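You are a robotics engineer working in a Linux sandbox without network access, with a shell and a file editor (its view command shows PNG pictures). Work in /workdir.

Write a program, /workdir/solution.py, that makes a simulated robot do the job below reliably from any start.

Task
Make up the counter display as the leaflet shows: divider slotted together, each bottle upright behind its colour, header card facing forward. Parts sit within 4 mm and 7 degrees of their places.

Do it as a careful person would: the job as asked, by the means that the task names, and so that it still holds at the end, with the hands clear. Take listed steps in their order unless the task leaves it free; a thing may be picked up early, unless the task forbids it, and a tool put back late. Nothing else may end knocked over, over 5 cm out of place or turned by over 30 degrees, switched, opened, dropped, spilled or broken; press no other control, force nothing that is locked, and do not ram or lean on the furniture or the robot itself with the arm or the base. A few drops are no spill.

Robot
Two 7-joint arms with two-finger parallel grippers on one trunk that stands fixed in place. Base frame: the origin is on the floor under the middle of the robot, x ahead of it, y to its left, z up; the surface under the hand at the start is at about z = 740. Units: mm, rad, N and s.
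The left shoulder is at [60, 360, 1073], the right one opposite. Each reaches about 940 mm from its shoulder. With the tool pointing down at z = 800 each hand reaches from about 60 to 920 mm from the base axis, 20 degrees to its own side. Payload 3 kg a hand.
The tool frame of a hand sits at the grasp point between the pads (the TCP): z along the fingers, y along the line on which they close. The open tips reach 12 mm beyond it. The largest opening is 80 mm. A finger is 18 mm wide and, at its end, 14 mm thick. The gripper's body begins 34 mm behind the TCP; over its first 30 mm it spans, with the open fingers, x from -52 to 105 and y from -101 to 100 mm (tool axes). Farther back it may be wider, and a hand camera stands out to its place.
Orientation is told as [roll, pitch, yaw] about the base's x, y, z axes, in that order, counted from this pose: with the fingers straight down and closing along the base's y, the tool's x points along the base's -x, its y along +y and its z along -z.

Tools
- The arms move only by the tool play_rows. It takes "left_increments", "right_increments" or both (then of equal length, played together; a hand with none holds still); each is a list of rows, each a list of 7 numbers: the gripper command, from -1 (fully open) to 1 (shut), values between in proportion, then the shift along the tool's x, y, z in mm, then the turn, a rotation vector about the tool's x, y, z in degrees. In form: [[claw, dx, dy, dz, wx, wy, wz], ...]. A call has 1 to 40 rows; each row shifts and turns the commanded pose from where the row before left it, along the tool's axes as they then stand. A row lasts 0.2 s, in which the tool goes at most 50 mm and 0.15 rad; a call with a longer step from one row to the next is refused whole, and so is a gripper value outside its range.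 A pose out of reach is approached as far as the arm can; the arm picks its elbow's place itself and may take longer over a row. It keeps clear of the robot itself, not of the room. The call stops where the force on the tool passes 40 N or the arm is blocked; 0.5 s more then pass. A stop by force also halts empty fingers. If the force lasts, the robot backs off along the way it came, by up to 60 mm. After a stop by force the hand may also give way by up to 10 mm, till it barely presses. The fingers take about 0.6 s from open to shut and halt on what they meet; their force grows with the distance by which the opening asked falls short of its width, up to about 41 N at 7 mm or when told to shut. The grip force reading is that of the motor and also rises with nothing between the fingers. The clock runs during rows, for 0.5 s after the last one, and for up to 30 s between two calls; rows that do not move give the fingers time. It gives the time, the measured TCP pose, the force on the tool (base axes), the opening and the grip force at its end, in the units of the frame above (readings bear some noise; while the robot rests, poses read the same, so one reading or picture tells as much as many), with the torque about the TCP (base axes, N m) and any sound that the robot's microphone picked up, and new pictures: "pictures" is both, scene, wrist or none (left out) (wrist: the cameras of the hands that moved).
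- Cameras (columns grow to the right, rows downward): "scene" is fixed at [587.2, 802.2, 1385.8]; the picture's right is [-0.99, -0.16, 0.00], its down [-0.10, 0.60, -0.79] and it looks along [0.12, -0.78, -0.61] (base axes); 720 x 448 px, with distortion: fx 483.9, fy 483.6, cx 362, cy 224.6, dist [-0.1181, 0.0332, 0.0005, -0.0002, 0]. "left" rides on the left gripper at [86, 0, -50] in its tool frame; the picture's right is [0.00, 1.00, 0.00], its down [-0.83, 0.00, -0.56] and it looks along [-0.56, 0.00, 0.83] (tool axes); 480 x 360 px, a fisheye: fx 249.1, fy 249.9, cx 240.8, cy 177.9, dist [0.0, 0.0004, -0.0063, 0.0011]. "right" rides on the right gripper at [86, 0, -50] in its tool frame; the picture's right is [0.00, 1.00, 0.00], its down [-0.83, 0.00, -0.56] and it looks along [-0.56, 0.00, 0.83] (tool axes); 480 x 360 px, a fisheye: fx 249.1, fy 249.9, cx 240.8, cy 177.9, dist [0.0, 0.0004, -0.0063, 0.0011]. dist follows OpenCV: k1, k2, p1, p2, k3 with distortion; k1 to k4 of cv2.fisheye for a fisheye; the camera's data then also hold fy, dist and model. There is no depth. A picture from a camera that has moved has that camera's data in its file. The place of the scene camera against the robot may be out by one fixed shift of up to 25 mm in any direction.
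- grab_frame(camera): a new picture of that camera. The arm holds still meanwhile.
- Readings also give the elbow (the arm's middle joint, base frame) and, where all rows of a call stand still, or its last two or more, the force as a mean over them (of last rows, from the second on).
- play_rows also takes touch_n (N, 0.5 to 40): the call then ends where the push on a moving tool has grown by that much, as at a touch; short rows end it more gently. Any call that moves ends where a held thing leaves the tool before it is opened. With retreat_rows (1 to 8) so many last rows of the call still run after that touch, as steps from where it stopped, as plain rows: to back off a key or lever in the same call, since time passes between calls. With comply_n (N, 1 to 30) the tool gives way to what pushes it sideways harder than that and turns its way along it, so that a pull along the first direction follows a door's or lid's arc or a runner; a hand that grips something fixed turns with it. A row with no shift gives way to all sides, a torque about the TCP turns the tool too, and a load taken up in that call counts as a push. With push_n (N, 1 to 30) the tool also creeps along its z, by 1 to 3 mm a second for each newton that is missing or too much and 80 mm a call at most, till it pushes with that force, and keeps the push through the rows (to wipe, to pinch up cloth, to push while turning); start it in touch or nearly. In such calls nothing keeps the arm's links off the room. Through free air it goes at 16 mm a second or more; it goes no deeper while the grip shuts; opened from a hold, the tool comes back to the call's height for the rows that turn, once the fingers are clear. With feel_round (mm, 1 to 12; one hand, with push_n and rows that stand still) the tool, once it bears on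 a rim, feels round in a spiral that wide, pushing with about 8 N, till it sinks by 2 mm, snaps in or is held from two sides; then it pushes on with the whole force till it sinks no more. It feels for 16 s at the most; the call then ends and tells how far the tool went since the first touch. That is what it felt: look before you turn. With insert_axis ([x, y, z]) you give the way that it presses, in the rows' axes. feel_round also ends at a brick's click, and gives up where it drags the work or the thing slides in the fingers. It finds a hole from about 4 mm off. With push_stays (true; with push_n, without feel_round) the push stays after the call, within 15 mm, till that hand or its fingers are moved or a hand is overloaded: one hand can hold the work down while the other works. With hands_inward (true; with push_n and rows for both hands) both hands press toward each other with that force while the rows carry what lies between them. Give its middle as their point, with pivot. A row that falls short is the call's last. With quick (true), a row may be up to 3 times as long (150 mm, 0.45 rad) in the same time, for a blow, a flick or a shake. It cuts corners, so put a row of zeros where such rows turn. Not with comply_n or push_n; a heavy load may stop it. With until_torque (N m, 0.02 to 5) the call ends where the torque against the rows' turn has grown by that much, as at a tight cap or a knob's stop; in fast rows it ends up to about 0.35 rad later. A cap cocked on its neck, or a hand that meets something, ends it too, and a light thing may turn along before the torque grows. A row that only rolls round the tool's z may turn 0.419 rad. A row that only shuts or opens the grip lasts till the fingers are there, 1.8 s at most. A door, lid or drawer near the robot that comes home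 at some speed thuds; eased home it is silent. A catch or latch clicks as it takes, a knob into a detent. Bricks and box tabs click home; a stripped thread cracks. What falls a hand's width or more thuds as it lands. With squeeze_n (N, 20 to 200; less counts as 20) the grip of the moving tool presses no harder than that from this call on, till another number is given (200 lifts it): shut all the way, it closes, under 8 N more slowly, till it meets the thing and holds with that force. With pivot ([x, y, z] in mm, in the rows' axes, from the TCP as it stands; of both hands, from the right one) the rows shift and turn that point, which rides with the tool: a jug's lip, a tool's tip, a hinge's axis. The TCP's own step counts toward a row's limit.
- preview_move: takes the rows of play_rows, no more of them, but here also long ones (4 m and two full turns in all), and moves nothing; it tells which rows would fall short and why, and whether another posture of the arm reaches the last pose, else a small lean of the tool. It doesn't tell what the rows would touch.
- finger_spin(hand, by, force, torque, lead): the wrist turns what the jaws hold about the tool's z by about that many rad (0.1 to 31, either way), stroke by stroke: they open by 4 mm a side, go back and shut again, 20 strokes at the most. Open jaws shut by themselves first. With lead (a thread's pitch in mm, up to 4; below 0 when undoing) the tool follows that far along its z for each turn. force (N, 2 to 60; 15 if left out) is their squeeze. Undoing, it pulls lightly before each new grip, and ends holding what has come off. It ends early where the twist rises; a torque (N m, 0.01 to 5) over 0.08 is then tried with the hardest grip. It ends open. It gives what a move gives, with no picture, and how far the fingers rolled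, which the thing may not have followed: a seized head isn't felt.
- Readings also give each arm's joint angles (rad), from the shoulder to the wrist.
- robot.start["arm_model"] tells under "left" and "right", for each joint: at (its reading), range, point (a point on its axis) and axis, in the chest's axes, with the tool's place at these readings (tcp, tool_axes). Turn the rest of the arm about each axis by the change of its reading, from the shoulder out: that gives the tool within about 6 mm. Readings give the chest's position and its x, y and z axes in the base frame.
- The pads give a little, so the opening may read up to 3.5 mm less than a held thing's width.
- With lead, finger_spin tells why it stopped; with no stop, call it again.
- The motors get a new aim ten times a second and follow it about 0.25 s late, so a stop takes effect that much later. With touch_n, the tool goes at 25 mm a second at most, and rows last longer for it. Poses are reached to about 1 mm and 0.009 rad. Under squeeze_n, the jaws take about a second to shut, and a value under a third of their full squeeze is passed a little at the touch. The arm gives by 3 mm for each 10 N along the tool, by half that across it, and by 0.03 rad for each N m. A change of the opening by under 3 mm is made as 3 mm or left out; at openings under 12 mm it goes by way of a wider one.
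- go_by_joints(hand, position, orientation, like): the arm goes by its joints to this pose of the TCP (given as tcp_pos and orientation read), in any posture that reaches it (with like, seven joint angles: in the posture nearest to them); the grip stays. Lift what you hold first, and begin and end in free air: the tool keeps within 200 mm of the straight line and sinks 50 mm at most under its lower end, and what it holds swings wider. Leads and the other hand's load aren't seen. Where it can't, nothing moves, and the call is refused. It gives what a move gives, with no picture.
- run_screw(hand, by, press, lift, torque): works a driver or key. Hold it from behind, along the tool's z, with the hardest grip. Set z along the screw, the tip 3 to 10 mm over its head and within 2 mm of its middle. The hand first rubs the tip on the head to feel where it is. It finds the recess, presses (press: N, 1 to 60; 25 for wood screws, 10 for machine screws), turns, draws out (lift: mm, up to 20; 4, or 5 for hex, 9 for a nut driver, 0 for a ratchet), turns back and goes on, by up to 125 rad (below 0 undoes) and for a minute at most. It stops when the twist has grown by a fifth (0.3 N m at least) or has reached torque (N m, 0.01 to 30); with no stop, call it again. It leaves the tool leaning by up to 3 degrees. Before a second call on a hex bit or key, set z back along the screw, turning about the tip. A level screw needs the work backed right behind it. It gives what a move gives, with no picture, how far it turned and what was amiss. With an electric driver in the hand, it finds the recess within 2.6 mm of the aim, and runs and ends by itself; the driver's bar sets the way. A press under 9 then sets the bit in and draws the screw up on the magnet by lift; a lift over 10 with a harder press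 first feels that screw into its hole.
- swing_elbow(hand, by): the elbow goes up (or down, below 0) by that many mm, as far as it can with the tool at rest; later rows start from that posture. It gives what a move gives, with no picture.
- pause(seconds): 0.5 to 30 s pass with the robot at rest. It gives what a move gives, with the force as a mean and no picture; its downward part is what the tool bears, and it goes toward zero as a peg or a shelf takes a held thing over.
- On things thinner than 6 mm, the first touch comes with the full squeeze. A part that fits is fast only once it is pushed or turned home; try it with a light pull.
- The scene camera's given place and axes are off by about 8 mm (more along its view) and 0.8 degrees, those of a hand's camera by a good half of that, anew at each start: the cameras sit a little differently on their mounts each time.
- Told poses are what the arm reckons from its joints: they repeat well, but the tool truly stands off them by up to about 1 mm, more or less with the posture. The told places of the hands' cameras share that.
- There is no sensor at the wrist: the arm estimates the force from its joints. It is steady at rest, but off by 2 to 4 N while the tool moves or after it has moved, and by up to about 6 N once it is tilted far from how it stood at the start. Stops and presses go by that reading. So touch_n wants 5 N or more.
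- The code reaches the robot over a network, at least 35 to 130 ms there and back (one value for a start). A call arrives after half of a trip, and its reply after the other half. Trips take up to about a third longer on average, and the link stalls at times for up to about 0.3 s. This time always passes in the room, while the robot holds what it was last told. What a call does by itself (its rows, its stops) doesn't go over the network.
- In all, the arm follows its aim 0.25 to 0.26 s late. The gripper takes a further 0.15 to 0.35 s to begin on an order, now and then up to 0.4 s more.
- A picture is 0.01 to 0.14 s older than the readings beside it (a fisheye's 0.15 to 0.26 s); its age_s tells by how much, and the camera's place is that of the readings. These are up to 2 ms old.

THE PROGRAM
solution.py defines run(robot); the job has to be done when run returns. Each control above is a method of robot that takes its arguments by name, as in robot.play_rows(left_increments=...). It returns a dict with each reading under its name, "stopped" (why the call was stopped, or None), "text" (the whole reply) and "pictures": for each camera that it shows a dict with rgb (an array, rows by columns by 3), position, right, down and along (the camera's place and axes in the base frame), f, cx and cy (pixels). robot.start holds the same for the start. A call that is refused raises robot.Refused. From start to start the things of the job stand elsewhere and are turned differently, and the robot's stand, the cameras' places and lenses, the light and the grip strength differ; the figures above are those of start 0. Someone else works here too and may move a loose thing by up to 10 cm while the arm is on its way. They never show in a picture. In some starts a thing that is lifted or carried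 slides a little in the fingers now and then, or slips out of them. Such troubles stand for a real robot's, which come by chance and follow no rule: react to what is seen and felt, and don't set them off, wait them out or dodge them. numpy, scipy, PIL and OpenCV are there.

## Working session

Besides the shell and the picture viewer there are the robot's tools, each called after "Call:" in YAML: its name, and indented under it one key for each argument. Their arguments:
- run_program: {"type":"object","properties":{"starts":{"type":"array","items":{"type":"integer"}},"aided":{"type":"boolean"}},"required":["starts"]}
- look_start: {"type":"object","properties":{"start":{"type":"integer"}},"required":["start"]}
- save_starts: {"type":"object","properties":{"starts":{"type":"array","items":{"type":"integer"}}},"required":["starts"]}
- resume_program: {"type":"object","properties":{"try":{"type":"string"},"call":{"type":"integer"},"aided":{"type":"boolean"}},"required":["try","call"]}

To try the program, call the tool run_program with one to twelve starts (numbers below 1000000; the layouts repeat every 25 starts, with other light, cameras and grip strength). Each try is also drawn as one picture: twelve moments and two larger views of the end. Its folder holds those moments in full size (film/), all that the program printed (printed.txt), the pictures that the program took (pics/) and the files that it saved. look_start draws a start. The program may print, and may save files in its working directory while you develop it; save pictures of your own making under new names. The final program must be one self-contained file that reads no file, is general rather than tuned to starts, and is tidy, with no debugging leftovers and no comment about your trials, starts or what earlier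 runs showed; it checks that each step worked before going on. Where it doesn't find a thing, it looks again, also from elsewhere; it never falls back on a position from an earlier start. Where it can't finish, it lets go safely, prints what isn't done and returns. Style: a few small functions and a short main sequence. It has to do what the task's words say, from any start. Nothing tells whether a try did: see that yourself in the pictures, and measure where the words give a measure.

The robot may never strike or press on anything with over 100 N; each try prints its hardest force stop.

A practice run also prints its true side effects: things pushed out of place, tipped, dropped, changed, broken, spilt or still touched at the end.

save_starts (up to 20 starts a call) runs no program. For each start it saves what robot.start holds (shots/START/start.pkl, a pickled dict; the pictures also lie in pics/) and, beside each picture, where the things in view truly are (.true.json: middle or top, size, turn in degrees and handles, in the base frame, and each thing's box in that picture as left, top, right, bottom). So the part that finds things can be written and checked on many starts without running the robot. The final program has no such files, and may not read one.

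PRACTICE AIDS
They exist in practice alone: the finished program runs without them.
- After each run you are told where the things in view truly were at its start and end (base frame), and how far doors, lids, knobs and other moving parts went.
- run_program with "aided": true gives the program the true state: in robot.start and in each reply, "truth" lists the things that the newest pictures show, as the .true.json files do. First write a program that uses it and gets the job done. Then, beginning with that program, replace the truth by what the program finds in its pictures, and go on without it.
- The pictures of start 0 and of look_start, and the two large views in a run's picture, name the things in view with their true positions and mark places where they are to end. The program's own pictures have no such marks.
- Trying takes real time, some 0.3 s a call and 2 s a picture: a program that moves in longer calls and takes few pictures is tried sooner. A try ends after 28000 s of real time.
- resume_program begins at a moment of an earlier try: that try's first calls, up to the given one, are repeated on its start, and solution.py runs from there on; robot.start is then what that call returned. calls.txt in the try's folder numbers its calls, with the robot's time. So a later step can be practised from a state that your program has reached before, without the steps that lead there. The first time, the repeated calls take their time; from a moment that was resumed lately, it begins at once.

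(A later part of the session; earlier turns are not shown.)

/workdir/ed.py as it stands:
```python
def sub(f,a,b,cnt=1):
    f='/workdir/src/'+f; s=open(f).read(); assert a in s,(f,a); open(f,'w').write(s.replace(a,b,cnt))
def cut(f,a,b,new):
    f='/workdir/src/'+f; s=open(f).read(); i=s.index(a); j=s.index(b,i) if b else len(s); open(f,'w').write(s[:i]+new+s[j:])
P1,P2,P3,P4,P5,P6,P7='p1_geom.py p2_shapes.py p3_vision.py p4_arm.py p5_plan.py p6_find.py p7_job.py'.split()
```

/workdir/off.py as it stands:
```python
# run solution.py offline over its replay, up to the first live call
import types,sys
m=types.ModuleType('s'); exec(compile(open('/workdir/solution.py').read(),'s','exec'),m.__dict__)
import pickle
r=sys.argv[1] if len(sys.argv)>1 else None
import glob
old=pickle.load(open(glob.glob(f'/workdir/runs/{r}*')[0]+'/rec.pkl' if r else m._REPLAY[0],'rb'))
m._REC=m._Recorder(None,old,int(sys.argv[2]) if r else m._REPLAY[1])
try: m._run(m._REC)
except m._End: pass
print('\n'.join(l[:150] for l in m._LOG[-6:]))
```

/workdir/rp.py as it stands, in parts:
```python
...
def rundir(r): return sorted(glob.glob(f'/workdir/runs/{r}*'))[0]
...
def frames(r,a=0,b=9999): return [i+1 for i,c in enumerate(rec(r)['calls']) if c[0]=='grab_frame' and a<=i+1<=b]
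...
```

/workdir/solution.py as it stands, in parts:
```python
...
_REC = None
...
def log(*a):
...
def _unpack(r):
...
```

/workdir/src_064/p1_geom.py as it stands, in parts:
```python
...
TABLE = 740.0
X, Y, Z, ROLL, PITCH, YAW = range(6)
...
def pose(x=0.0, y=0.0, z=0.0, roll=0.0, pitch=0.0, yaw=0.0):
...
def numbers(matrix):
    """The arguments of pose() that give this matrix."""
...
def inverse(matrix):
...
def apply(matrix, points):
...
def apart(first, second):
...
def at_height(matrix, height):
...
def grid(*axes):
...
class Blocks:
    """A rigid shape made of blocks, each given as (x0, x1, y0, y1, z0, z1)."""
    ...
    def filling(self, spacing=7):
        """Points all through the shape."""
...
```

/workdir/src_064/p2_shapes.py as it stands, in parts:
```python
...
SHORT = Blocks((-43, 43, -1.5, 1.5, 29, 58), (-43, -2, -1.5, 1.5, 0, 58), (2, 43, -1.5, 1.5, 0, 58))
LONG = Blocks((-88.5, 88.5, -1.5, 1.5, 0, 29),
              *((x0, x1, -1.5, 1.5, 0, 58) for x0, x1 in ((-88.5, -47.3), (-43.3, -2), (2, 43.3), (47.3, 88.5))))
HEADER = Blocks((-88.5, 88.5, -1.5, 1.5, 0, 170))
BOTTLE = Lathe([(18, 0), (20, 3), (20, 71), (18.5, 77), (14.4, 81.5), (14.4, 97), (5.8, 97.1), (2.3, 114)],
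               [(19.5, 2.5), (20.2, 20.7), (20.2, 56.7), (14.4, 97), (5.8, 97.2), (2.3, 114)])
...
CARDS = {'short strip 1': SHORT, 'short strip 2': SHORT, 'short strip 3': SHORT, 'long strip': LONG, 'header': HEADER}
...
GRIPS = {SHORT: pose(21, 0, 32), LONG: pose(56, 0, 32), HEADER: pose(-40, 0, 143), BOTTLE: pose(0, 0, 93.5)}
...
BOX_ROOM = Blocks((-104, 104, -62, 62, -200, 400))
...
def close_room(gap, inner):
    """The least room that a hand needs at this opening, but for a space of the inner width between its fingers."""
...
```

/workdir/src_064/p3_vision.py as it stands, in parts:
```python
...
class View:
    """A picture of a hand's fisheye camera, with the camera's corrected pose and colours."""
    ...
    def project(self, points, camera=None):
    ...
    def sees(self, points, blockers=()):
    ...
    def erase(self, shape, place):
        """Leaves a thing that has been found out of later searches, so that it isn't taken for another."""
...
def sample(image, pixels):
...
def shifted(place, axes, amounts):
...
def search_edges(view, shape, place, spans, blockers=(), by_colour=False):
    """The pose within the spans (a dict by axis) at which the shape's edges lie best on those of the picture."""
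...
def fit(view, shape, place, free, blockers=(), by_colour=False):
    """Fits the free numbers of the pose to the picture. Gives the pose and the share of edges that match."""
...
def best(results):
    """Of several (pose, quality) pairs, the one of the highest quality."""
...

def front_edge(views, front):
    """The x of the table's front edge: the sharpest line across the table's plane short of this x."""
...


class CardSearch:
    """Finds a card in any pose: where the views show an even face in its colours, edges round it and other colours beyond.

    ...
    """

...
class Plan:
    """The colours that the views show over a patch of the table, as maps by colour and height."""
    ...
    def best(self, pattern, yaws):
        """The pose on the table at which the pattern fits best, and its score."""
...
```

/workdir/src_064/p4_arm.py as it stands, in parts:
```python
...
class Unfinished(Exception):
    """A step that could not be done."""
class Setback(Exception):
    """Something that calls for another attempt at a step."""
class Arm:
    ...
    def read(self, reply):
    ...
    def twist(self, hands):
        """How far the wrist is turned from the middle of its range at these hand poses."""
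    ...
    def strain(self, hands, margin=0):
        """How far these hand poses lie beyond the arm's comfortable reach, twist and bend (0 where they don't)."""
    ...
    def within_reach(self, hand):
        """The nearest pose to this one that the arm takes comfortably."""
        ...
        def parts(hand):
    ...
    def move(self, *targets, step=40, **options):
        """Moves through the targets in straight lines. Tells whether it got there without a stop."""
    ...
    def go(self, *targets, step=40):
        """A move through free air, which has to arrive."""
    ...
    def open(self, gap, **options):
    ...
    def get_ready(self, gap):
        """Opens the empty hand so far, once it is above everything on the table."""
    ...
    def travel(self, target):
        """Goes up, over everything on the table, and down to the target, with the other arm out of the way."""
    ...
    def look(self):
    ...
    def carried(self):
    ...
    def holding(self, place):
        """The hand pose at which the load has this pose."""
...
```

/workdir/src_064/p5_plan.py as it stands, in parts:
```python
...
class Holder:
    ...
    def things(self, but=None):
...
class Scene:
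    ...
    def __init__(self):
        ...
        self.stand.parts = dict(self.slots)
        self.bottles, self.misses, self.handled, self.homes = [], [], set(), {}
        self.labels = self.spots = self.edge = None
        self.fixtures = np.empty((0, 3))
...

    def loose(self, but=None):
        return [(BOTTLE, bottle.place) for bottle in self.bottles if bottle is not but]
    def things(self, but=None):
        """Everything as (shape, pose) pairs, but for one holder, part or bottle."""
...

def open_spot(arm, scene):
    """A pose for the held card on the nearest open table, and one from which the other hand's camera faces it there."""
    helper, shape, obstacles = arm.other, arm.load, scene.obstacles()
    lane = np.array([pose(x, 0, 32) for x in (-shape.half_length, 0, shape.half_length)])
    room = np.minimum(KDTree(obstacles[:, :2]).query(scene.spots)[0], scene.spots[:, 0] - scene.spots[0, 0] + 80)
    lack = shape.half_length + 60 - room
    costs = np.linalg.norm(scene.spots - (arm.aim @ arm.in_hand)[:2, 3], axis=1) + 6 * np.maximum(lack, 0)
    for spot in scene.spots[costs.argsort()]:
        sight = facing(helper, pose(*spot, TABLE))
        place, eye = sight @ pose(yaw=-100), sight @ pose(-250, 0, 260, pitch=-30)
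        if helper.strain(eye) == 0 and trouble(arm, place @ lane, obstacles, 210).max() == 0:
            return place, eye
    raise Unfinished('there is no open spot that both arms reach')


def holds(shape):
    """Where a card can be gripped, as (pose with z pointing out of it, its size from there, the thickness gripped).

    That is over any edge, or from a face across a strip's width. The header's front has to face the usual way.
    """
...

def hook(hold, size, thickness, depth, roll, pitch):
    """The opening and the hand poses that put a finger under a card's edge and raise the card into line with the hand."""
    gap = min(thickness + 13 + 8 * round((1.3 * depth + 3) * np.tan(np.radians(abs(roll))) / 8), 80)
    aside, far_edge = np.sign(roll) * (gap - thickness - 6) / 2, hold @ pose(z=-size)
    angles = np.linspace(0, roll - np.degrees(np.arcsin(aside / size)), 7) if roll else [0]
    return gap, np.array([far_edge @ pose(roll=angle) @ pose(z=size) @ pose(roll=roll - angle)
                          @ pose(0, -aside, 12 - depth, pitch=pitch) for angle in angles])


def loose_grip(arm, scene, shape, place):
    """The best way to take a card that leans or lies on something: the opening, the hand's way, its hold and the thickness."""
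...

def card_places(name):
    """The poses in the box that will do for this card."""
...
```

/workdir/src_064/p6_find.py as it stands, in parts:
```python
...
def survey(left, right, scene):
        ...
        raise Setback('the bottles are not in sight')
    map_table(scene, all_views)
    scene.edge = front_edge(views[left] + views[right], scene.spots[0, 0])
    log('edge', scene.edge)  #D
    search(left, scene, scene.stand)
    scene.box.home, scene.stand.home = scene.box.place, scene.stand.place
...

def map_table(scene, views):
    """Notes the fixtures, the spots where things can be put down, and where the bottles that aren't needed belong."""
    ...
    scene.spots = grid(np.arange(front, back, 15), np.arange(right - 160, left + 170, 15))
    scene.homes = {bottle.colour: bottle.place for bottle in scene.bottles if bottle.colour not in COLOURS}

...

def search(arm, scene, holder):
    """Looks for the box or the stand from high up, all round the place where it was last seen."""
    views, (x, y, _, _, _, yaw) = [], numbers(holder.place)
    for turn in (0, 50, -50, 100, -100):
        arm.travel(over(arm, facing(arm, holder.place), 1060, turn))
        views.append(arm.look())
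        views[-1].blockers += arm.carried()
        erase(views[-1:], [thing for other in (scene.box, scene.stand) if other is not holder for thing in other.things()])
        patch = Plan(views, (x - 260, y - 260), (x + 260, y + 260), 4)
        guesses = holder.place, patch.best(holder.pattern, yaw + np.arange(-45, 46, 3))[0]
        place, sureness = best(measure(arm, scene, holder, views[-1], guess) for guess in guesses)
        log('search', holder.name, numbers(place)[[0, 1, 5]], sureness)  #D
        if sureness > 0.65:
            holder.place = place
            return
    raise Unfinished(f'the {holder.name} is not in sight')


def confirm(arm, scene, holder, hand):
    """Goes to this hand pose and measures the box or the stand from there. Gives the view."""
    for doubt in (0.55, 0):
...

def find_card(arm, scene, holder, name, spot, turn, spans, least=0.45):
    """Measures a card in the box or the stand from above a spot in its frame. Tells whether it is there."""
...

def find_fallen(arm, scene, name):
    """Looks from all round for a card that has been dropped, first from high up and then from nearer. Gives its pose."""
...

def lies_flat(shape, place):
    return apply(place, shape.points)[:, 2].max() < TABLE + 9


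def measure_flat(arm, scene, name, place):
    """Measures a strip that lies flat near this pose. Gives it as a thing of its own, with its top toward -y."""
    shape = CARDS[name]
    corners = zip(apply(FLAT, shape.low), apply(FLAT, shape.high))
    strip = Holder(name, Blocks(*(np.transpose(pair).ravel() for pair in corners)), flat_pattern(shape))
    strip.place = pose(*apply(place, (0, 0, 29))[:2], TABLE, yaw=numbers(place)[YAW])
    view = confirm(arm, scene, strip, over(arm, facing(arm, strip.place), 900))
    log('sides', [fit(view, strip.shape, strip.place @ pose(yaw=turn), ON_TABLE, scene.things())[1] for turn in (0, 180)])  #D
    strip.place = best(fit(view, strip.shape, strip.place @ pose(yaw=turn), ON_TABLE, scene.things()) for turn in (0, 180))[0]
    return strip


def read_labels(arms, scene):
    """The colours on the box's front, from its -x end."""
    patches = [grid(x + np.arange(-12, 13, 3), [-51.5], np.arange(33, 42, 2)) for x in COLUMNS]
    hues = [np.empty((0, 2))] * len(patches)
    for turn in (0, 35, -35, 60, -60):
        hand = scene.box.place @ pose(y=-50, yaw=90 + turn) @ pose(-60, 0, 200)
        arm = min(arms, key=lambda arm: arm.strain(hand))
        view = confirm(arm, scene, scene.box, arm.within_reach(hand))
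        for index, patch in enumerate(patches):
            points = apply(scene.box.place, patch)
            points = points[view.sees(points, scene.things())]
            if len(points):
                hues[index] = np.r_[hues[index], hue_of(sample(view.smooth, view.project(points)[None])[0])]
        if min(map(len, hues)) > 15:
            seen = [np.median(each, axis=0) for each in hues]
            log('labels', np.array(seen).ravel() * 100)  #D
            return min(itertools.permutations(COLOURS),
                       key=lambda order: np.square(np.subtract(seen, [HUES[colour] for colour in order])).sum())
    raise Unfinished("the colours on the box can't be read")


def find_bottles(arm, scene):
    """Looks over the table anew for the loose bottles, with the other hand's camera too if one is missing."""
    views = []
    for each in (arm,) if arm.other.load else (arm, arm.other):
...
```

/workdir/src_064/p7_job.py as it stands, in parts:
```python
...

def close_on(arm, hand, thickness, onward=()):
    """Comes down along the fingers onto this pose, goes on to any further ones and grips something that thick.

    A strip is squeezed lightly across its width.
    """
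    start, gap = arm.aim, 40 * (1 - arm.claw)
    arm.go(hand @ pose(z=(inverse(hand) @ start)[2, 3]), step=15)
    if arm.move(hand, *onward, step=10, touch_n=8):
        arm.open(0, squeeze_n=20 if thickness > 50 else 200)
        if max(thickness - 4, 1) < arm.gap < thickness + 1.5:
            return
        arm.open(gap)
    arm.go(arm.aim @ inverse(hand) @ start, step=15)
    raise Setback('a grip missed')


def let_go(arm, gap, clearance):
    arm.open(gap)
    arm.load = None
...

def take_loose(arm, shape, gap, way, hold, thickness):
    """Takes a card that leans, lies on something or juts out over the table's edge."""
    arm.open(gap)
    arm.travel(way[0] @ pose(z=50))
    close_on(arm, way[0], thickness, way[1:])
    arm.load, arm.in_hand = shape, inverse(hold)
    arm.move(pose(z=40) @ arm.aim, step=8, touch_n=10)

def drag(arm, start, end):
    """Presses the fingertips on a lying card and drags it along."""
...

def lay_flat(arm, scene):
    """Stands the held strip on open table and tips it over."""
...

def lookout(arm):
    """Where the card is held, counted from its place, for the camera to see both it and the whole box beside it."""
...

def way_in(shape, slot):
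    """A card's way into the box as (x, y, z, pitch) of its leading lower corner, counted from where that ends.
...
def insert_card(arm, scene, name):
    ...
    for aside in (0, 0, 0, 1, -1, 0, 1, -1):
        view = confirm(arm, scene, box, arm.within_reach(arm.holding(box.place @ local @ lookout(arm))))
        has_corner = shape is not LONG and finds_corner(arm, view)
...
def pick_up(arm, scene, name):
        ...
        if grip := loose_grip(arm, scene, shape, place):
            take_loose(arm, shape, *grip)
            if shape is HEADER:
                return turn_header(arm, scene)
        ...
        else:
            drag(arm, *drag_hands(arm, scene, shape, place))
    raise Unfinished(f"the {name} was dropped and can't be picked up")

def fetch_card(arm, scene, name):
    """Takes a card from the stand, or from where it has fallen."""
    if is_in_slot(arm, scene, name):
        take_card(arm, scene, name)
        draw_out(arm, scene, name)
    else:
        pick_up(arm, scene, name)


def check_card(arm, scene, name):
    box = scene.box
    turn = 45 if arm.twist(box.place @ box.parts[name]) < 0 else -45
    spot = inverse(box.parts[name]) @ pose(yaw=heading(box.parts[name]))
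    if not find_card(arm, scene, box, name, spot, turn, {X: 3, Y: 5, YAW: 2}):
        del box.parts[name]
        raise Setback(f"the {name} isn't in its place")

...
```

View /workdir/v/a.png

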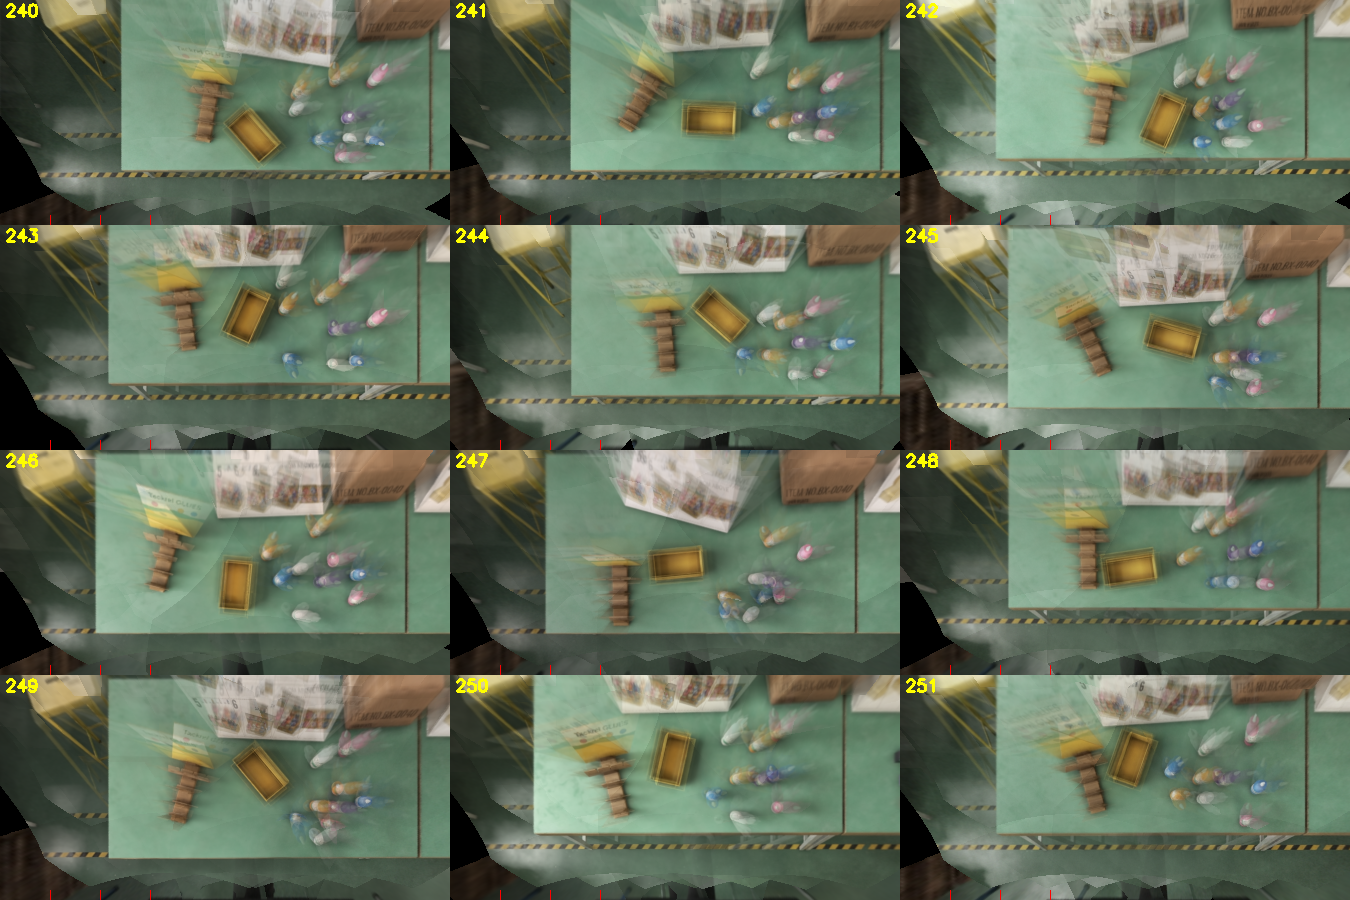

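```bash
cd /workdir; cat > e.py <<'E'
from ed import *
cut(P3,'def front_edge(','class CardSearch:','''def sharpest_line(views, lines):
    """Of these lines of points on the table's plane, 1 mm apart, the one across which the colour changes most."""
    points, total = lines.reshape(-1, 3), 0
    for view in views:
        colours = sample(view.smooth, view.project(points).reshape(len(lines), -1, 2))
        seen = view.sees(points).reshape(len(lines), -1)
        change = np.linalg.norm(colours[4:] - colours[:-4], axis=2) / (colours[4:].mean(2) + 30) * seen[4:] * seen[:-4]
        total += (change / (change + 0.1)).sum(1)
    return lines[2 + (total - uniform_filter1d(total, 41)).argmax()]


def table_corner(views, front, left):
    """The x of the table's front edge and the y of its left end, which lie beyond these."""
    x = sharpest_line(views, grid(np.arange(-220, 10), np.arange(-400, 500, 15), [TABLE]).reshape(230, -1, 3) + (front, 0, 0))[0, 0]
    lines = grid(x + np.arange(10, 400, 10), left + np.arange(130, 450), [TABLE]).reshape(-1, 320, 3).swapaxes(0, 1)
    return x, sharpest_line(views, lines)[0, 1]


''')
sub(P6,'''    map_table(scene, all_views)
    scene.edge = front_edge(views[left] + views[right], scene.spots[0, 0])
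    log('edge', scene.edge)  #D
''','''    map_table(scene, all_views, views[left] + views[right])
''')
cut(P6,'def map_table(','    scene.homes =','''def map_table(scene, high_views, views):
    """Notes the table's edges, the fixtures, the spots for putting things down, and where unneeded bottles belong."""
    places = np.array([place[:2, 3] for _, place in scene.things()])
    (front, right), (back, left) = places.min(0), places.max(0)
    scene.edge, scene.end = table_corner(views, front, left)
    log('edge', scene.edge, scene.end)  #D
    fixtures = whole_table(scene, high_views).fixtures()
    scene.fixtures = fixtures[(fixtures[:, 0] > front + 100) & (BOX_ROOM.depth(apply(inverse(scene.box.place), fixtures)) < -25)]
    scene.spots = grid(np.arange(front, back, 15), np.arange(right - 160, scene.end - 70, 15))
''')
sub(P5,"self.bottles, self.misses, self.handled, self.homes = [], [], set(), {}\n        self.labels = self.spots = self.edge = None",
"self.bottles, self.misses, self.tried_grips, self.handled, self.homes = [], [], [], set(), {}\n        self.labels = self.spots = self.edge = self.end = None")
sub(P5,'''    def loose(self, but=None):''','''    def inset(self, points):
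        """How far these points lie within the table's front edge and left end."""
        return np.minimum(points[..., 0] - self.edge, self.end - points[..., 1])

    def loose(self, but=None):''')
cut(P5,'def open_spot(','def holds(','''def open_spot(arm, scene):
    """A pose for the held card on the nearest open table, and one from which the other hand's camera faces it there."""
    helper, shape, obstacles = arm.other, arm.load, scene.obstacles()
    lane = np.array([pose(x, 0, 32) for x in (-shape.half_length, 0, shape.half_length)])
    lack = shape.half_length + 60 - np.minimum(KDTree(obstacles[:, :2]).query(scene.spots)[0], scene.inset(scene.spots))
    costs = np.linalg.norm(scene.spots - (arm.aim @ arm.in_hand)[:2, 3], axis=1) + 6 * np.maximum(lack, 0)
    found, least = None, np.inf
    for cost, spot in zip(np.sort(costs), scene.spots[costs.argsort()]):
        if cost >= least:
            break
        sight = facing(helper, pose(*spot, TABLE))
        place, eye = sight @ pose(yaw=-100), sight @ pose(-250, 0, 260, pitch=-30)
        cost += 100 * (helper.strain(eye) + trouble(arm, place @ lane, obstacles, 210).max())
        if cost < least:
            found, least = (place, eye), cost
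    return found


''')
cut(P5,'def loose_grip(','def card_places(','''def lies_flat(shape, place):
    return apply(place, shape.points)[:, 2].max() < TABLE + 9


def loose_grip(arm, scene, shape, place):
    """The best untried way to take a card that has fallen: the opening, the hand's way, its hold and the thickness gripped.

    A card that lies flat needs room for a whole fingertip under it.
    """
    solids = (apply(at, each.filling()) for each, at in scene.things() if each is not BOTTLE)
    obstacles, card, options = np.concatenate([scene.obstacles(), *solids]), apply(place, shape.filling(4)), []
    depths, pitches = ((22,), [0]) if lies_flat(shape, place) else ((22, 14, 8), np.arange(-45, 46, 15))
    for (hold, size, thickness), depth in itertools.product(holds(shape), depths):
        up, off_centre = (place @ hold)[2, :3], np.linalg.norm(hold[:3, 3] - (0, 0, shape.height / 2))
        for roll, pitch in grid(np.arange(-70, 71, 10) if thickness == 3 else [0], pitches):
            r, p = np.radians([roll, pitch])
            upright = up[0] * np.sin(p) + (up[2] * np.cos(r) - up[1] * np.sin(r)) * np.cos(p)
            if upright > 0.65 and roll * up[1] <= 0:
                drawback = (roll / 40) ** 2 + (pitch / 50) ** 2 + 3 * (1 - upright) + 20 / depth + off_centre / 50
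                options.append((drawback, hold, size, thickness, depth, roll, pitch))
    for _, hold, size, thickness, depth, roll, pitch in sorted(options, key=lambda option: option[0]):
        gap, way = hook(place @ hold, size, thickness, depth, roll, pitch)
        room = close_room(gap, 0)
        hand = apply(way[0], room.points)
        if (not ((scene.inset(hand) > -4) & (hand[:, 2] < TABLE)).any()
                and all(apart(way[0], tried) > 12 for tried in scene.tried_grips)
                and crowding(close_room(gap, gap - 2), way[0], card) == 0
                and trouble(arm, way[[0, -1]], obstacles, 60, room=room).max() == 0):
            log('loose grip', _, numbers(hold), thickness, gap, depth, roll, pitch, 'of', len(options))  #D
            return gap, way, hold @ pose(z=12 - depth, pitch=pitch), thickness
    return None


def routes_to_edge(scene, start):
    """Ways from a point to the table's front edge or left end, as (x, y, turn) in even steps, the shortest first."""
    def line(first, last):
        return np.linspace(first, last, int(np.linalg.norm((last - first) * (1, 1, 2)) / 20) + 2)[1:]

    front, left, start, turns = scene.edge + 35, scene.end - 35, np.r_[start, 0], (0, 22, -22, 45)
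    goals = np.r_[grid([front], np.arange(left - 90, -300, -40), turns), grid(np.arange(front + 90, 860, 40), [left], turns)]
    bends = start + grid((0, -100), (0, 100, -100, 200, -200), [0])
    return sorted((np.r_[[start], line(start, bend), line(bend, goal)]
                   for bend in bends if scene.inset(bend) > 35 or (bend == start).all() for goal in goals), key=len)


def drag_way(arm, scene, shape, place):
    """The hand's way for dragging a lying card the first stretch toward an edge of the table where it can be gripped."""
    obstacles, middle = scene.obstacles(), apply(place, (0, 0, shape.height / 2))
    room = Blocks((-shape.half_length - 6, shape.half_length + 6, -90, 90, -6, shape.height + 6))
    centred = pose(*-middle) @ place

    @functools.cache
    def will_do(x, y, turn):
        end = pose(x, y, middle[2], yaw=turn) @ centred
        return shape is not HEADER or not lies_flat(shape, place) or loose_grip(arm, scene, shape, end) is not None

    for route in routes_to_edge(scene, middle[:2]) if abs(place[2, 1]) > 0.8 else ():
        moves = np.array([pose(x, y, middle[2], yaw=turn) for x, y, turn in route])
        squeezed = crowding(room, moves @ centred, obstacles)
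        if squeezed.max() < squeezed[0] + 3 and squeezed[-1] == 0 and will_do(*route[-1]):
            ways = np.array([moves[:12] @ pose(z=13.5, yaw=yaw) for yaw in range(0, 360, 30)])
            troubles = trouble(arm, ways, obstacles, 60).max(1) + np.abs(arm.twist(ways)).max(1) / 1000
            if troubles.min() < 1:
                log('drag', route[[0, min(len(route), 12) - 1, -1]])  #D
                return ways[troubles.argmin()]
    raise Unfinished('a card was dropped where the hand has no grip on it')


''')
cut(P6,'def lies_flat(','def measure_flat(','')
cut(P7,'def drag(','def lay_flat(','''def drag(arm, way, gap):
    """Presses the fingertips, this far apart, on a lying card and drags it along."""
    arm.open(gap)
    arm.travel(pose(z=20) @ way[0])
    arm.move(pose(z=-8) @ way[0], step=2, touch_n=5)
    arm.move(*(at_height(hand, arm.aim[2, 3]) for hand in way[1:]), step=8, push_n=8)
    arm.last_held = arm.aim = arm.pose


''')
sub(P7,'''            take_loose(arm, shape, *grip)
''','''            take_loose(arm, scene, shape, *grip)
''')
sub(P7,"drag(arm, *drag_hands(arm, scene, shape, place))","drag(arm, drag_way(arm, scene, shape, place), 50 if shape is HEADER and lies_flat(shape, place) else 10)")
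sub(P7,"def take_loose(arm, shape,","def take_loose(arm, scene, shape,")
sub(P7,"    arm.travel(way[0] @ pose(z=50))\n","    arm.travel(way[0] @ pose(z=50))\n    scene.tried_grips.append(way[0])\n")
cut(P7,'def lookout(','def way_in(','''def lookout(arm, place):
    """A hand pose near the held card's place from which the camera sees both the card and the whole box beside it."""
    beside = -np.copysign(75, arm.mount[0, 3])
    offsets = {LONG: [(-55, beside, 196)], SHORT: [(-55, 0, 126)], HEADER: [(0, 40, 125), (-60, 40, 125), (-60, 0, 125)]}
    return arm.within_reach(min((arm.holding(place @ pose(*offset)) for offset in offsets[arm.load]), key=arm.strain))


''')
sub(P7,"arm.within_reach(arm.holding(box.place @ local @ lookout(arm))))","lookout(arm, box.place @ local))")
cut(P6,'def search(','def confirm(','''def search(arm, scene, holder):
    """Looks for the box or the stand from high up, round where it was last seen, till one view is sure or three agree."""
    views, places, (x, y, _, _, _, yaw) = [], [], numbers(holder.place)
    for turn in (0, 50, -50, 100, -100):
        arm.travel(over(arm, facing(arm, holder.place), 1060, turn))
        views.append(arm.look())
        views[-1].blockers += arm.carried()
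        erase(views[-1:], [thing for other in (scene.box, scene.stand) if other is not holder for thing in other.things()])
        patch = Plan(views, (x - 260, y - 260), (x + 260, y + 260), 4)
        guesses = holder.place, patch.best(holder.pattern, yaw + np.arange(-45, 46, 3))[0]
        place, sureness = best(measure(arm, scene, holder, views[-1], guess) for guess in guesses)
        log('search', holder.name, numbers(place)[[0, 1, 5]], sureness)  #D
        places += [place] * (sureness > 0.35)
        if sureness > 0.65 or sum(apart(place, each) < 2 for each in places) > 2:
            holder.place = place
            return
    raise Setback(f'the {holder.name} is not in sight')


''')
cut(P7,'def fetch_card(','def check_card(','''def fetch_card(arm, scene, name):
    """Takes a card from the stand, or from where it has fallen."""
    if name in scene.stand.parts:
        arm.last_held = scene.stand.place @ scene.slots[name] @ GRIPS[CARDS[name]]
    if apart(arm.last_held, scene.stand.place @ scene.slots[name] @ GRIPS[CARDS[name]]) < 120 and is_in_slot(arm, scene, name):
        take_card(arm, scene, name)
        draw_out(arm, scene, name)
    else:
        pick_up(arm, scene, name)


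''')
E
python e.py; sed -i 's/arm.within_reach(arm.holding(scene.box.place @ local @ lookout(arm)))/lookout(arm, scene.box.place @ local)/' x*.txt; python - <<'E'
s=open('/workdir/xh.txt').read(); i=s.index('_slot = is_in_slot'); j=s.index('def stand_back'); open('/workdir/xh.txt','w').write(s[:i]+s[j:])
s=open('/workdir/inject.txt').read(); i=s.index('    scene.edge = '); j=s.index('    _REC.calls[:]')
open('/workdir/inject.txt','w').write(s[:i]+'''    left_y = max(o.stand.home[1, 3], (o.stand.home @ pose(0, 110))[1, 3], (o.stand.home @ pose(0, -110))[1, 3])
    scene.edge, scene.end = table_corner([View(_unpack(c[2])['pictures'][a.side], a.mount, a.gains, []) for c in old['calls'][:60] for a in (left, right) if c[0] == 'grab_frame' and c[1]['camera'] == a.side], scene.spots[0, 0], left_y); log('edge', scene.edge, scene.end)
    scene.spots = grid(np.unique(scene.spots[:, 0]), np.arange(scene.spots[0, 1], scene.end - 70, 15))
'''+s[j:])
E
cat > t71.py <<'E'
from rp import *
import re
for r in sorted(glob.glob('runs/064*')+glob.glob('runs/048*')+glob.glob('runs/045*')):
    r=r[5:]
    try: vs=[view(r,n) for n in frames(r,0,56)]
    except Exception as e: print(r,'-'); continue
    L=open(rundir(r)+'/log.txt').read(); st=pose(*map(float,re.search(r' stand \[([^\]]*)\]',L).group(1).split()))
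    ps=apply(st,[(0,-110,0),(0,110,0)]); print(r,np.round(table_corner(vs,ps[:,0].min()-20,ps[:,1].max())),round(ps[:,1].max()),end='; ')
E
python t71.py
```

```text
045_start216 [471. 519.] 285; 045_start217 [522. 618.] 214; 045_start218 [522. 566.] 261; 045_start219 [472. 520.] 139; 045_start220 [420. 569.] 278; 045_start221 [421. 619.] 374; 045_start222 [423. 619.] 324; 045_start223 [522. 569.] 249; 045_start224 [421. 567.] 294; 045_start225 [521. 667.] 372; 045_start226 [521. 616.] 262; 045_start227 [522. 519.] 209; 048_start228 [371. 670.] 334; 048_start229 [322. 618.] 326; 048_start230 [521. 520.] 197; 048_start231 [572. 670.] 335; 048_start232 [422. 720.] 429; 048_start233 [321. 618.] 287; 048_start234 [522. 717.] 485; 048_start235 [472. 616.] 301; 048_start236 [471. 668.] 393; 048_start237 [371. 568.] 316; 048_start238 -
048_start239 [472. 570.] 184; 064_start240 [472. 517.] 179; 064_start241 [471. 521.] 302; 064_start242 [521. 618.] 209; 064_start243 [521. 569.] 266; 064_start244 [472. 517.] 146; 064_start245 [421. 570.] 278; 064_start246 [420. 620.] 374; 064_start247 [419. 620.] 324; 064_start248 [521. 569.] 254; 064_start249 [420. 569.] 294; 064_start250 [520. 668.] 367; 064_start251 [521. 618.] 267; 
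```

```bash
cd /workdir; cat > e.py <<'E'
from ed import *
cut(P6,'def find_card(','def find_fallen(','''def find_card(arm, scene, holder, name, local, spot, turn, spans, least=0.45):
    """Looks for a card at this pose in the box or the stand, from above a spot in its frame, and takes note of it."""
    shape = CARDS[name]
    arm.get_ready(80)
    for glance in (0, 20, -20):
        hand = over(arm, holder.place @ local @ spot, 1030 if shape is HEADER else 940, turn + glance)
        view, expected = confirm(arm, scene, holder, hand), holder.place @ local
        blockers = scene.things(but=name)
        place, quality = fit(view, shape, search_edges(view, shape, expected, spans, blockers), sorted({Y, *spans}), blockers)
        log('find_card', name, numbers(inverse(holder.place) @ place), quality)  #D
        if quality > least:
            if abs((inverse(expected) @ place)[0, 3]) < 2.5:
                place = shifted(place, [X], -(inverse(expected) @ place)[0, 3])
            holder.parts[name] = inverse(holder.place) @ place
            return True
    holder.parts.pop(name, None)
    return False


def is_in_slot(arm, scene, name):
    """Looks whether a card stands in its slot, into which it may also have dropped back."""
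    stand, spot = scene.stand, pose(-20 if name == 'header' else 10, -15)
    span, least = (8, 0.45) if name in stand.parts else (22, 0.6)
    scene.slots[name] = stand.parts.get(name, scene.slots[name])
    return find_card(arm, scene, stand, name, scene.slots[name], spot, 45, {X: span, ROLL: 3}, least)


''')
sub(P7,'''    if not find_card(arm, scene, box, name, spot, turn, {X: 3, Y: 5, YAW: 2}):
        del box.parts[name]
''','''    if not find_card(arm, scene, box, name, box.parts[name], spot, turn, {X: 3, Y: 5, YAW: 2}):
''')
cut(P7,'def fetch_card(','def check_card(','''def fetch_card(arm, scene, name):
    """Takes a card from the stand, or from where it has fallen."""
    stand = scene.stand
    at_slot = stand.place @ stand.parts.get(name, scene.slots[name]) @ GRIPS[CARDS[name]]
    if name in stand.parts:
        arm.last_held = at_slot
    if apart(arm.last_held, at_slot) < 120 and is_in_slot(arm, scene, name):
        take_card(arm, scene, name)
        draw_out(arm, scene, name)
    else:
        pick_up(arm, scene, name)


''')
s=open('/workdir/inject.txt').read()
s=s.replace("    _inject(left, right, scene, *_FROM)\n","    _inject(left, right, scene, *_FROM); _AFTER(left, right, scene)\n")+"_AFTER = lambda *a: None\n"
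open('/workdir/inject.txt','w').write(s)
E
python e.py; ./inj 064_start249 768 "_LIMIT=0\n_AFTER=lambda l,r,s: s.stand.parts.pop('header',None)" xh.txt; python off.py
```

```text
064_start249 768
0 edge 421.00 568.02
```

Call:
resume_program:
  try: "064_start249"
  call: 768
  aided: true

```text
start 249: the program ran to its end; ended at 1952 s after 402 calls; force stops 0; side effects: none; picture: runs/065_start249/film.png
truly, at the start (base frame, mm): counter box middle [750.0, -43.0, 771.0], turned -140.0 degrees; long divider strip middle [744.0, 243.0, 777.0], turned -105.0 degrees; short divider strip middle [585.0, 285.0, 777.0], turned -105.0 degrees; short divider strip middle [638.0, 271.0, 777.0], turned -105.0 degrees; short divider strip middle [691.0, 257.0, 777.0], turned -105.0 degrees; header card middle [796.0, 229.0, 833.0], turned -105.0 degrees; blue display bottle middle [582.0, -176.0, 797.0], turned -133.0 degrees; white display bottle middle [489.0, -272.0, 797.0], turned -101.0 degrees; pink display bottle middle [559.0, -299.0, 797.0], turned -107.0 degrees; orange display bottle middle [629.0, -255.0, 797.0], turned -110.0 degrees; blue display bottle middle [642.0, -434.0, 797.0], turned -85.0 degrees; white display bottle middle [797.0, -258.0, 797.0], turned -99.0 degrees; orange display bottle middle [689.0, -345.0, 797.0], turned -98.0 degrees; pink display bottle middle [841.0, -370.0, 797.0], turned -154.0 degrees; purple display bottle middle [625.0, -332.0, 797.0], turned -67.0 degrees; strip stand middle [691.0, 257.0, 752.0], turned -105.0 degrees
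truly, at the end (base frame, mm): counter box middle [697.0, -17.0, 771.0], turned -97.0 degrees; long divider strip middle [694.0, -17.0, 773.0], turned -97.0 degrees; short divider strip middle [694.0, -17.0, 773.0], turned -6.0 degrees; short divider strip middle [699.0, 28.0, 773.0], turned -6.0 degrees; short divider strip middle [688.0, -62.0, 773.0], turned -6.0 degrees; header card middle [650.0, 349.0, 759.0], turned -65.0 degrees; blue display bottle middle [708.0, -87.0, 801.0], turned 156.0 degrees; white display bottle middle [675.0, 8.0, 801.0], turned 156.0 degrees; pink display bottle middle [725.0, 47.0, 801.0], turned -166.0 degrees; orange display bottle middle [714.0, -43.0, 801.0], turned -173.0 degrees; blue display bottle middle [664.0, -82.0, 801.0], turned -130.0 degrees; white display bottle middle [718.0, 4.0, 801.0], turned -159.0 degrees; orange display bottle middle [669.0, -37.0, 801.0], turned -152.0 degrees; pink display bottle middle [679.0, 53.0, 801.0], turned 159.0 degrees; purple display bottle middle [625.0, -332.0, 797.0], turned -67.0 degrees
Stopped: a grip missed.
Not in the display: the header.
```

```bash
cd /workdir; W=170 ./lg 065 768 1200 | grep -v -e search -e confirm | head -70
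```

```text
785 fallen [652.8 324.7 760.6 96.6 6.7 120.4] 1.24
800 fallen [653.1 324.8 761.0 96.5 6.7 120.4] 1.33
800 loose grip 5.16 [-88.5 0.0 21.0 0.0 -90.0 0.0] 3 56 22 -50.00 0.00 of 1428
808 SETBACK a grip missed
825 fallen [641.4 342.5 758.8 95.3 6.8 115.1] 1.22
840 fallen [641.5 342.7 759.5 95.3 6.8 115.2] 1.35
840 loose grip 5.74 [23.6 0.0 0.0 180.0 0.0 180.0] 3 56 14 -60.00 0.00 of 1449
848 SETBACK a grip missed
865 fallen [643.7 344.0 758.4 95.3 7.0 114.7] 1.22
880 fallen [644.0 344.0 758.9 95.3 6.9 114.6] 1.35
880 loose grip 5.76 [-70.8 0.0 -0.0 180.0 0.0 180.0] 3 40 14 -50.00 0.00 of 1449
888 SETBACK a grip missed
905 fallen [648.1 346.0 758.2 95.4 6.4 115.7] 1.25
920 fallen [648.3 346.3 759.0 95.4 6.6 115.8] 1.36
920 loose grip 6.37 [23.6 0.0 0.0 180.0 0.0 180.0] 3 72 14 -70.00 0.00 of 1470
928 SETBACK a grip missed
945 fallen [648.9 346.3 758.3 95.6 6.3 115.5] 1.22
960 fallen [648.9 346.7 758.1 95.3 6.1 115.6] 1.35
960 loose grip 6.55 [-88.5 0.0 42.3 0.0 -90.0 0.0] 3 32 8 -50.00 0.00 of 1449
968 SETBACK a grip missed
985 fallen [648.1 348.1 757.9 94.9 6.6 115.0] 1.24
1000 fallen [648.3 348.2 758.2 95.2 6.3 115.2] 1.35
1000 loose grip 6.55 [47.2 0.0 0.0 180.0 0.0 180.0] 3 72 14 -70.00 0.00 of 1470
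1008 SETBACK a grip missed
1025 fallen [648.4 348.2 758.0 95.2 6.4 115.2] 1.25
1040 fallen [648.9 348.4 758.6 95.2 6.3 115.0] 1.37
1040 loose grip 6.99 [47.2 0.0 0.0 180.0 0.0 180.0] 3 40 8 -60.00 0.00 of 1470
1048 SETBACK a grip missed
1065 fallen [648.5 348.4 757.8 95.2 6.5 115.0] 1.23
1080 fallen [648.8 348.5 758.3 95.2 6.4 115.0] 1.34
1080 loose grip 7.26 [70.8 0.0 0.0 180.0 0.0 180.0] 3 40 8 -60.00 0.00 of 1449
1088 SETBACK a grip missed
1105 fallen [648.7 348.5 758.0 95.4 6.8 114.9] 1.25
1120 fallen [649.0 348.6 758.7 95.1 6.2 114.8] 1.35
1120 loose grip 7.62 [-88.5 0.0 42.3 0.0 -90.0 0.0] 3 56 8 -70.00 0.00 of 1491
1128 SETBACK a grip missed
1145 fallen [648.5 348.5 758.0 95.3 6.7 114.9] 1.25
1160 fallen [648.7 348.5 758.5 95.3 6.4 115.0] 1.37
1160 loose grip 7.89 [-70.8 0.0 -0.0 180.0 0.0 180.0] 3 56 8 -70.00 0.00 of 1470
1168 SETBACK a grip missed
1168 STOPPED a grip missed
1170 cpu 184.34
```

```bash
cd /workdir; W=200 ./lg 065 800 808 all; W=200 ./lg 065 840 848 all; python rp.py 065 788-800 3 0.9
```

```text
800 fallen [653.1 324.8 761.0 96.5 6.7 120.4] 1.33
800 loose grip 5.16 [-88.5 0.0 21.0 0.0 -90.0 0.0] 3 56 22 -50.00 0.00 of 1428
801   l [654.9 255.1 999.4 0.0 0.0 91.7] e [0.0 0.1 0.1 0.0 0.0 -0.2] g 55.70 F (1.00 1.00 -0.50) 
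802   l swing [647.9 218.1 990.0 33.3 6.5 29.6] e [-0.1 -0.1 -0.3 0.0 -0.0 -0.2] 
803   l [647.9 218.1 824.5 33.3 6.5 29.6] e [0.7 0.2 0.9 -0.0 0.0 0.0] g 55.70 F (0.70 2.30 0.00) 
804   l [648.0 218.0 824.7 33.3 6.5 29.6] e [0.6 0.2 0.5 -0.0 -0.1 -0.1] g 55.70 F (-0.10 2.20 -0.60) 
805   l [611.8 298.0 895.3 33.3 6.5 29.6] e [-0.5 0.3 0.3 -0.1 -0.1 -0.1] g 55.70 F (1.30 1.80 -0.40) 
806   l [611.7 297.9 895.4 33.3 6.5 29.6] e [-0.1 0.2 0.4 0.0 -0.0 -0.0] g 0.00 F (0.80 1.50 -0.40) 
807   l [611.7 297.9 895.5 33.3 6.5 29.6] e [-0.1 0.1 0.3 0.0 -0.0 -0.0] g 56.00 F (0.80 1.50 -0.50) 
808   l [629.6 276.4 937.4 33.3 6.5 29.6] e [-0.7 -0.3 0.6 -0.1 -0.0 -0.0] g 56.00 F (-0.60 1.90 -1.10) 
808 SETBACK a grip missed
840 fallen [641.5 342.7 759.5 95.3 6.8 115.2] 1.35
840 loose grip 5.74 [23.6 0.0 0.0 180.0 0.0 180.0] 3 56 14 -60.00 0.00 of 1449
841   l [680.1 284.4 999.9 0.1 0.1 102.1] e [0.0 0.2 0.3 0.0 -0.0 -0.2] g 56.00 F (1.30 0.30 0.60) 
842   l swing [553.0 334.9 990.0 24.7 -6.8 -64.8] e [-0.1 -0.2 0.5 0.2 -0.1 -0.0] 
843   l [553.0 334.9 817.5 24.7 -6.8 -64.8] e [-0.8 -0.5 -0.3 0.1 0.2 0.1] g 56.00 F (1.20 0.50 1.30) 
844   l [553.1 334.9 817.4 24.7 -6.8 -64.8] e [0.3 -0.2 -0.3 -0.0 0.2 0.1] g 56.00 F (1.40 1.30 0.80) 
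845   l [637.9 385.7 899.0 24.7 -6.8 -64.8] e [-0.0 -0.7 -0.2 -0.1 0.2 0.1] g 56.00 F (1.20 0.00 -0.70) 
846   l [637.8 385.6 898.8 24.7 -6.8 -64.7] e [0.1 -0.2 -0.5 -0.0 -0.0 -0.3] g 0.00 F (2.90 -0.40 0.50) 
847   l [637.8 385.6 898.7 24.7 -6.8 -64.8] e [0.0 -0.1 -0.4 -0.0 -0.0 -0.2] g 55.70 F (2.70 -0.90 0.30) 
848   l [616.5 381.6 943.6 24.7 -6.7 -64.8] e [0.1 0.1 -0.4 -0.1 -0.1 -0.2] g 55.70 F (2.00 0.40 1.10) 
848 SETBACK a grip missed
```

View /workdir/v/a.png

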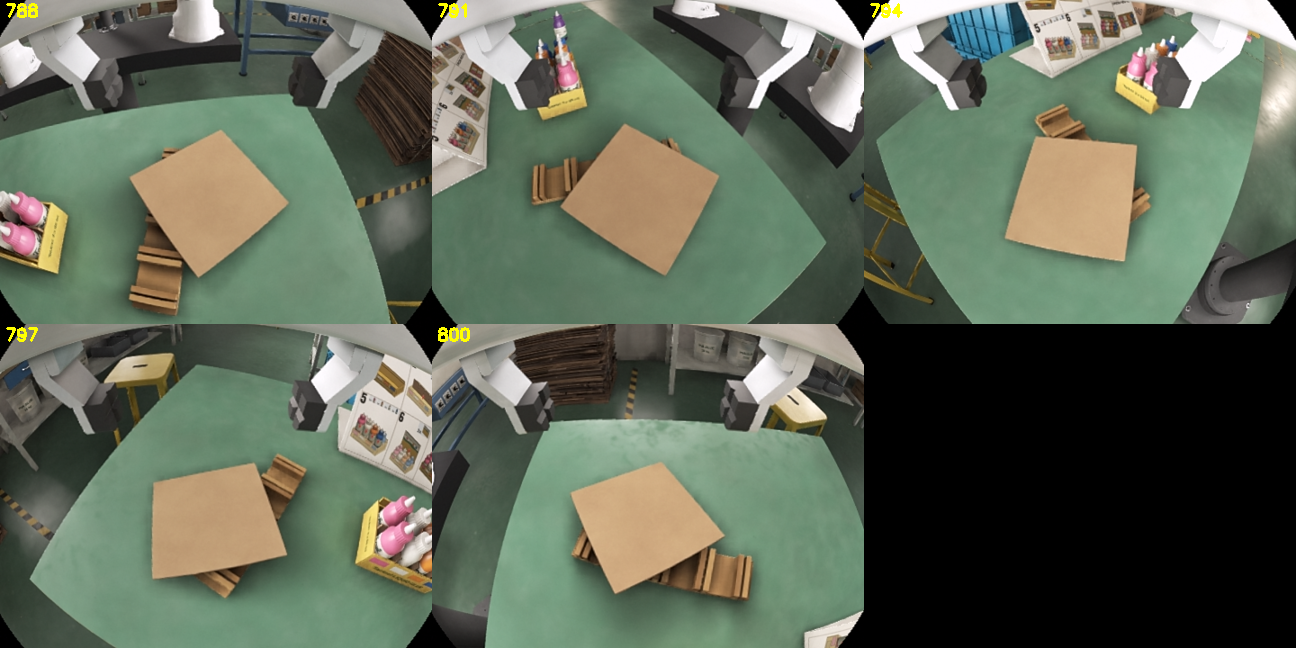

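```bash
cd /workdir; cat > e.py <<'E'
from ed import *
cut(P5,'def hook(','def lies_flat(','''def hook(hold, size, thickness, depth, roll, pitch):
    """The opening and the hand poses that put a finger under a card's edge and raise the card into line with the hand."""
    gap = min(thickness + 13 + 4 * round(1.15 * depth * np.tan(np.radians(abs(roll))) / 4), 80)
    aside, far_edge = np.sign(roll) * (gap - thickness - 6) / 2, hold @ pose(z=-size)
    return gap, np.array([far_edge @ pose(roll=roll * (1 - rest)) @ pose(z=size) @ pose(roll=roll * rest)
                          @ pose(0, -aside * rest, 12 - depth, pitch=pitch) for rest in np.linspace(1, 0, 7 if roll else 1)])


''')
sub(P5,"if upright > 0.65 and roll * up[1] <= 0:","if upright > 0.65 and roll * up[1] <= 0 and depth * np.cos(r) > 7.5 + 3 * abs(np.sin(r)):")
cut(P7,'def close_on(','def let_go(','''def close_on(arm, hand, thickness, onward=()):
    """Comes down along the fingers onto this pose and grips something that thick, which may yield along an onward way.

    A strip is squeezed lightly across its width.
    """
    start, gap = arm.aim, 40 * (1 - arm.claw)
    arm.go(hand @ pose(z=(inverse(hand) @ start)[2, 3]), step=15)
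    if arm.move(hand, step=10, touch_n=8):
        arm.open(0, squeeze_n=20 if thickness > 50 else 200)
        arm.move(*onward, step=8, touch_n=20)
        if max(thickness - 4, 1) < arm.gap < thickness + 1.5:
            return
        arm.open(gap)
    arm.go(arm.aim @ inverse(hand) @ start, step=15)
    raise Setback('a grip missed')


''')
E
python e.py; ./inj 064_start249 768 "_LIMIT=0\n_AFTER=lambda l,r,s: s.stand.parts.pop('header',None)" xh.txt; python off.py
```

```text
064_start249 768
0 edge 421.00 568.02
```

Call:
resume_program:
  try: "064_start249"
  call: 768
  aided: true

```text
start 249: the program ran to its end; ended at 1604 s after 187 calls; force stops 0; side effects: none; picture: runs/066_start249/film.png
truly, at the start (base frame, mm): counter box middle [750.0, -43.0, 771.0], turned -140.0 degrees; long divider strip middle [744.0, 243.0, 777.0], turned -105.0 degrees; short divider strip middle [585.0, 285.0, 777.0], turned -105.0 degrees; short divider strip middle [638.0, 271.0, 777.0], turned -105.0 degrees; short divider strip middle [691.0, 257.0, 777.0], turned -105.0 degrees; header card middle [796.0, 229.0, 833.0], turned -105.0 degrees; blue display bottle middle [582.0, -176.0, 797.0], turned -133.0 degrees; white display bottle middle [489.0, -272.0, 797.0], turned -101.0 degrees; pink display bottle middle [559.0, -299.0, 797.0], turned -107.0 degrees; orange display bottle middle [629.0, -255.0, 797.0], turned -110.0 degrees; blue display bottle middle [642.0, -434.0, 797.0], turned -85.0 degrees; white display bottle middle [797.0, -258.0, 797.0], turned -99.0 degrees; orange display bottle middle [689.0, -345.0, 797.0], turned -98.0 degrees; pink display bottle middle [841.0, -370.0, 797.0], turned -154.0 degrees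; purple display bottle middle [625.0, -332.0, 797.0], turned -67.0 degrees; strip stand middle [691.0, 257.0, 752.0], turned -105.0 degrees
truly, at the end (base frame, mm): counter box middle [697.0, -17.0, 771.0], turned -97.0 degrees; long divider strip middle [694.0, -17.0, 773.0], turned -98.0 degrees; short divider strip middle [694.0, -17.0, 773.0], turned -7.0 degrees; short divider strip middle [700.0, 28.0, 773.0], turned -7.0 degrees; short divider strip middle [687.0, -61.0, 773.0], turned -6.0 degrees; header card middle [743.0, -23.0, 829.0], turned -98.0 degrees; blue display bottle middle [707.0, -87.0, 801.0], turned 155.0 degrees; white display bottle middle [675.0, 9.0, 801.0], turned 155.0 degrees; pink display bottle middle [726.0, 47.0, 801.0], turned -166.0 degrees; orange display bottle middle [714.0, -42.0, 801.0], turned -173.0 degrees; blue display bottle middle [664.0, -81.0, 801.0], turned -130.0 degrees; white display bottle middle [719.0, 4.0, 801.0], turned -159.0 degrees; orange display bottle middle [668.0, -36.0, 801.0], turned -152.0 degrees; pink display bottle middle [680.0, 54.0, 801.0], turned 159.0 degrees; purple display bottle middle [625.0, -332.0, 797.0], turned -67.0 degrees
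The display is made up.
```

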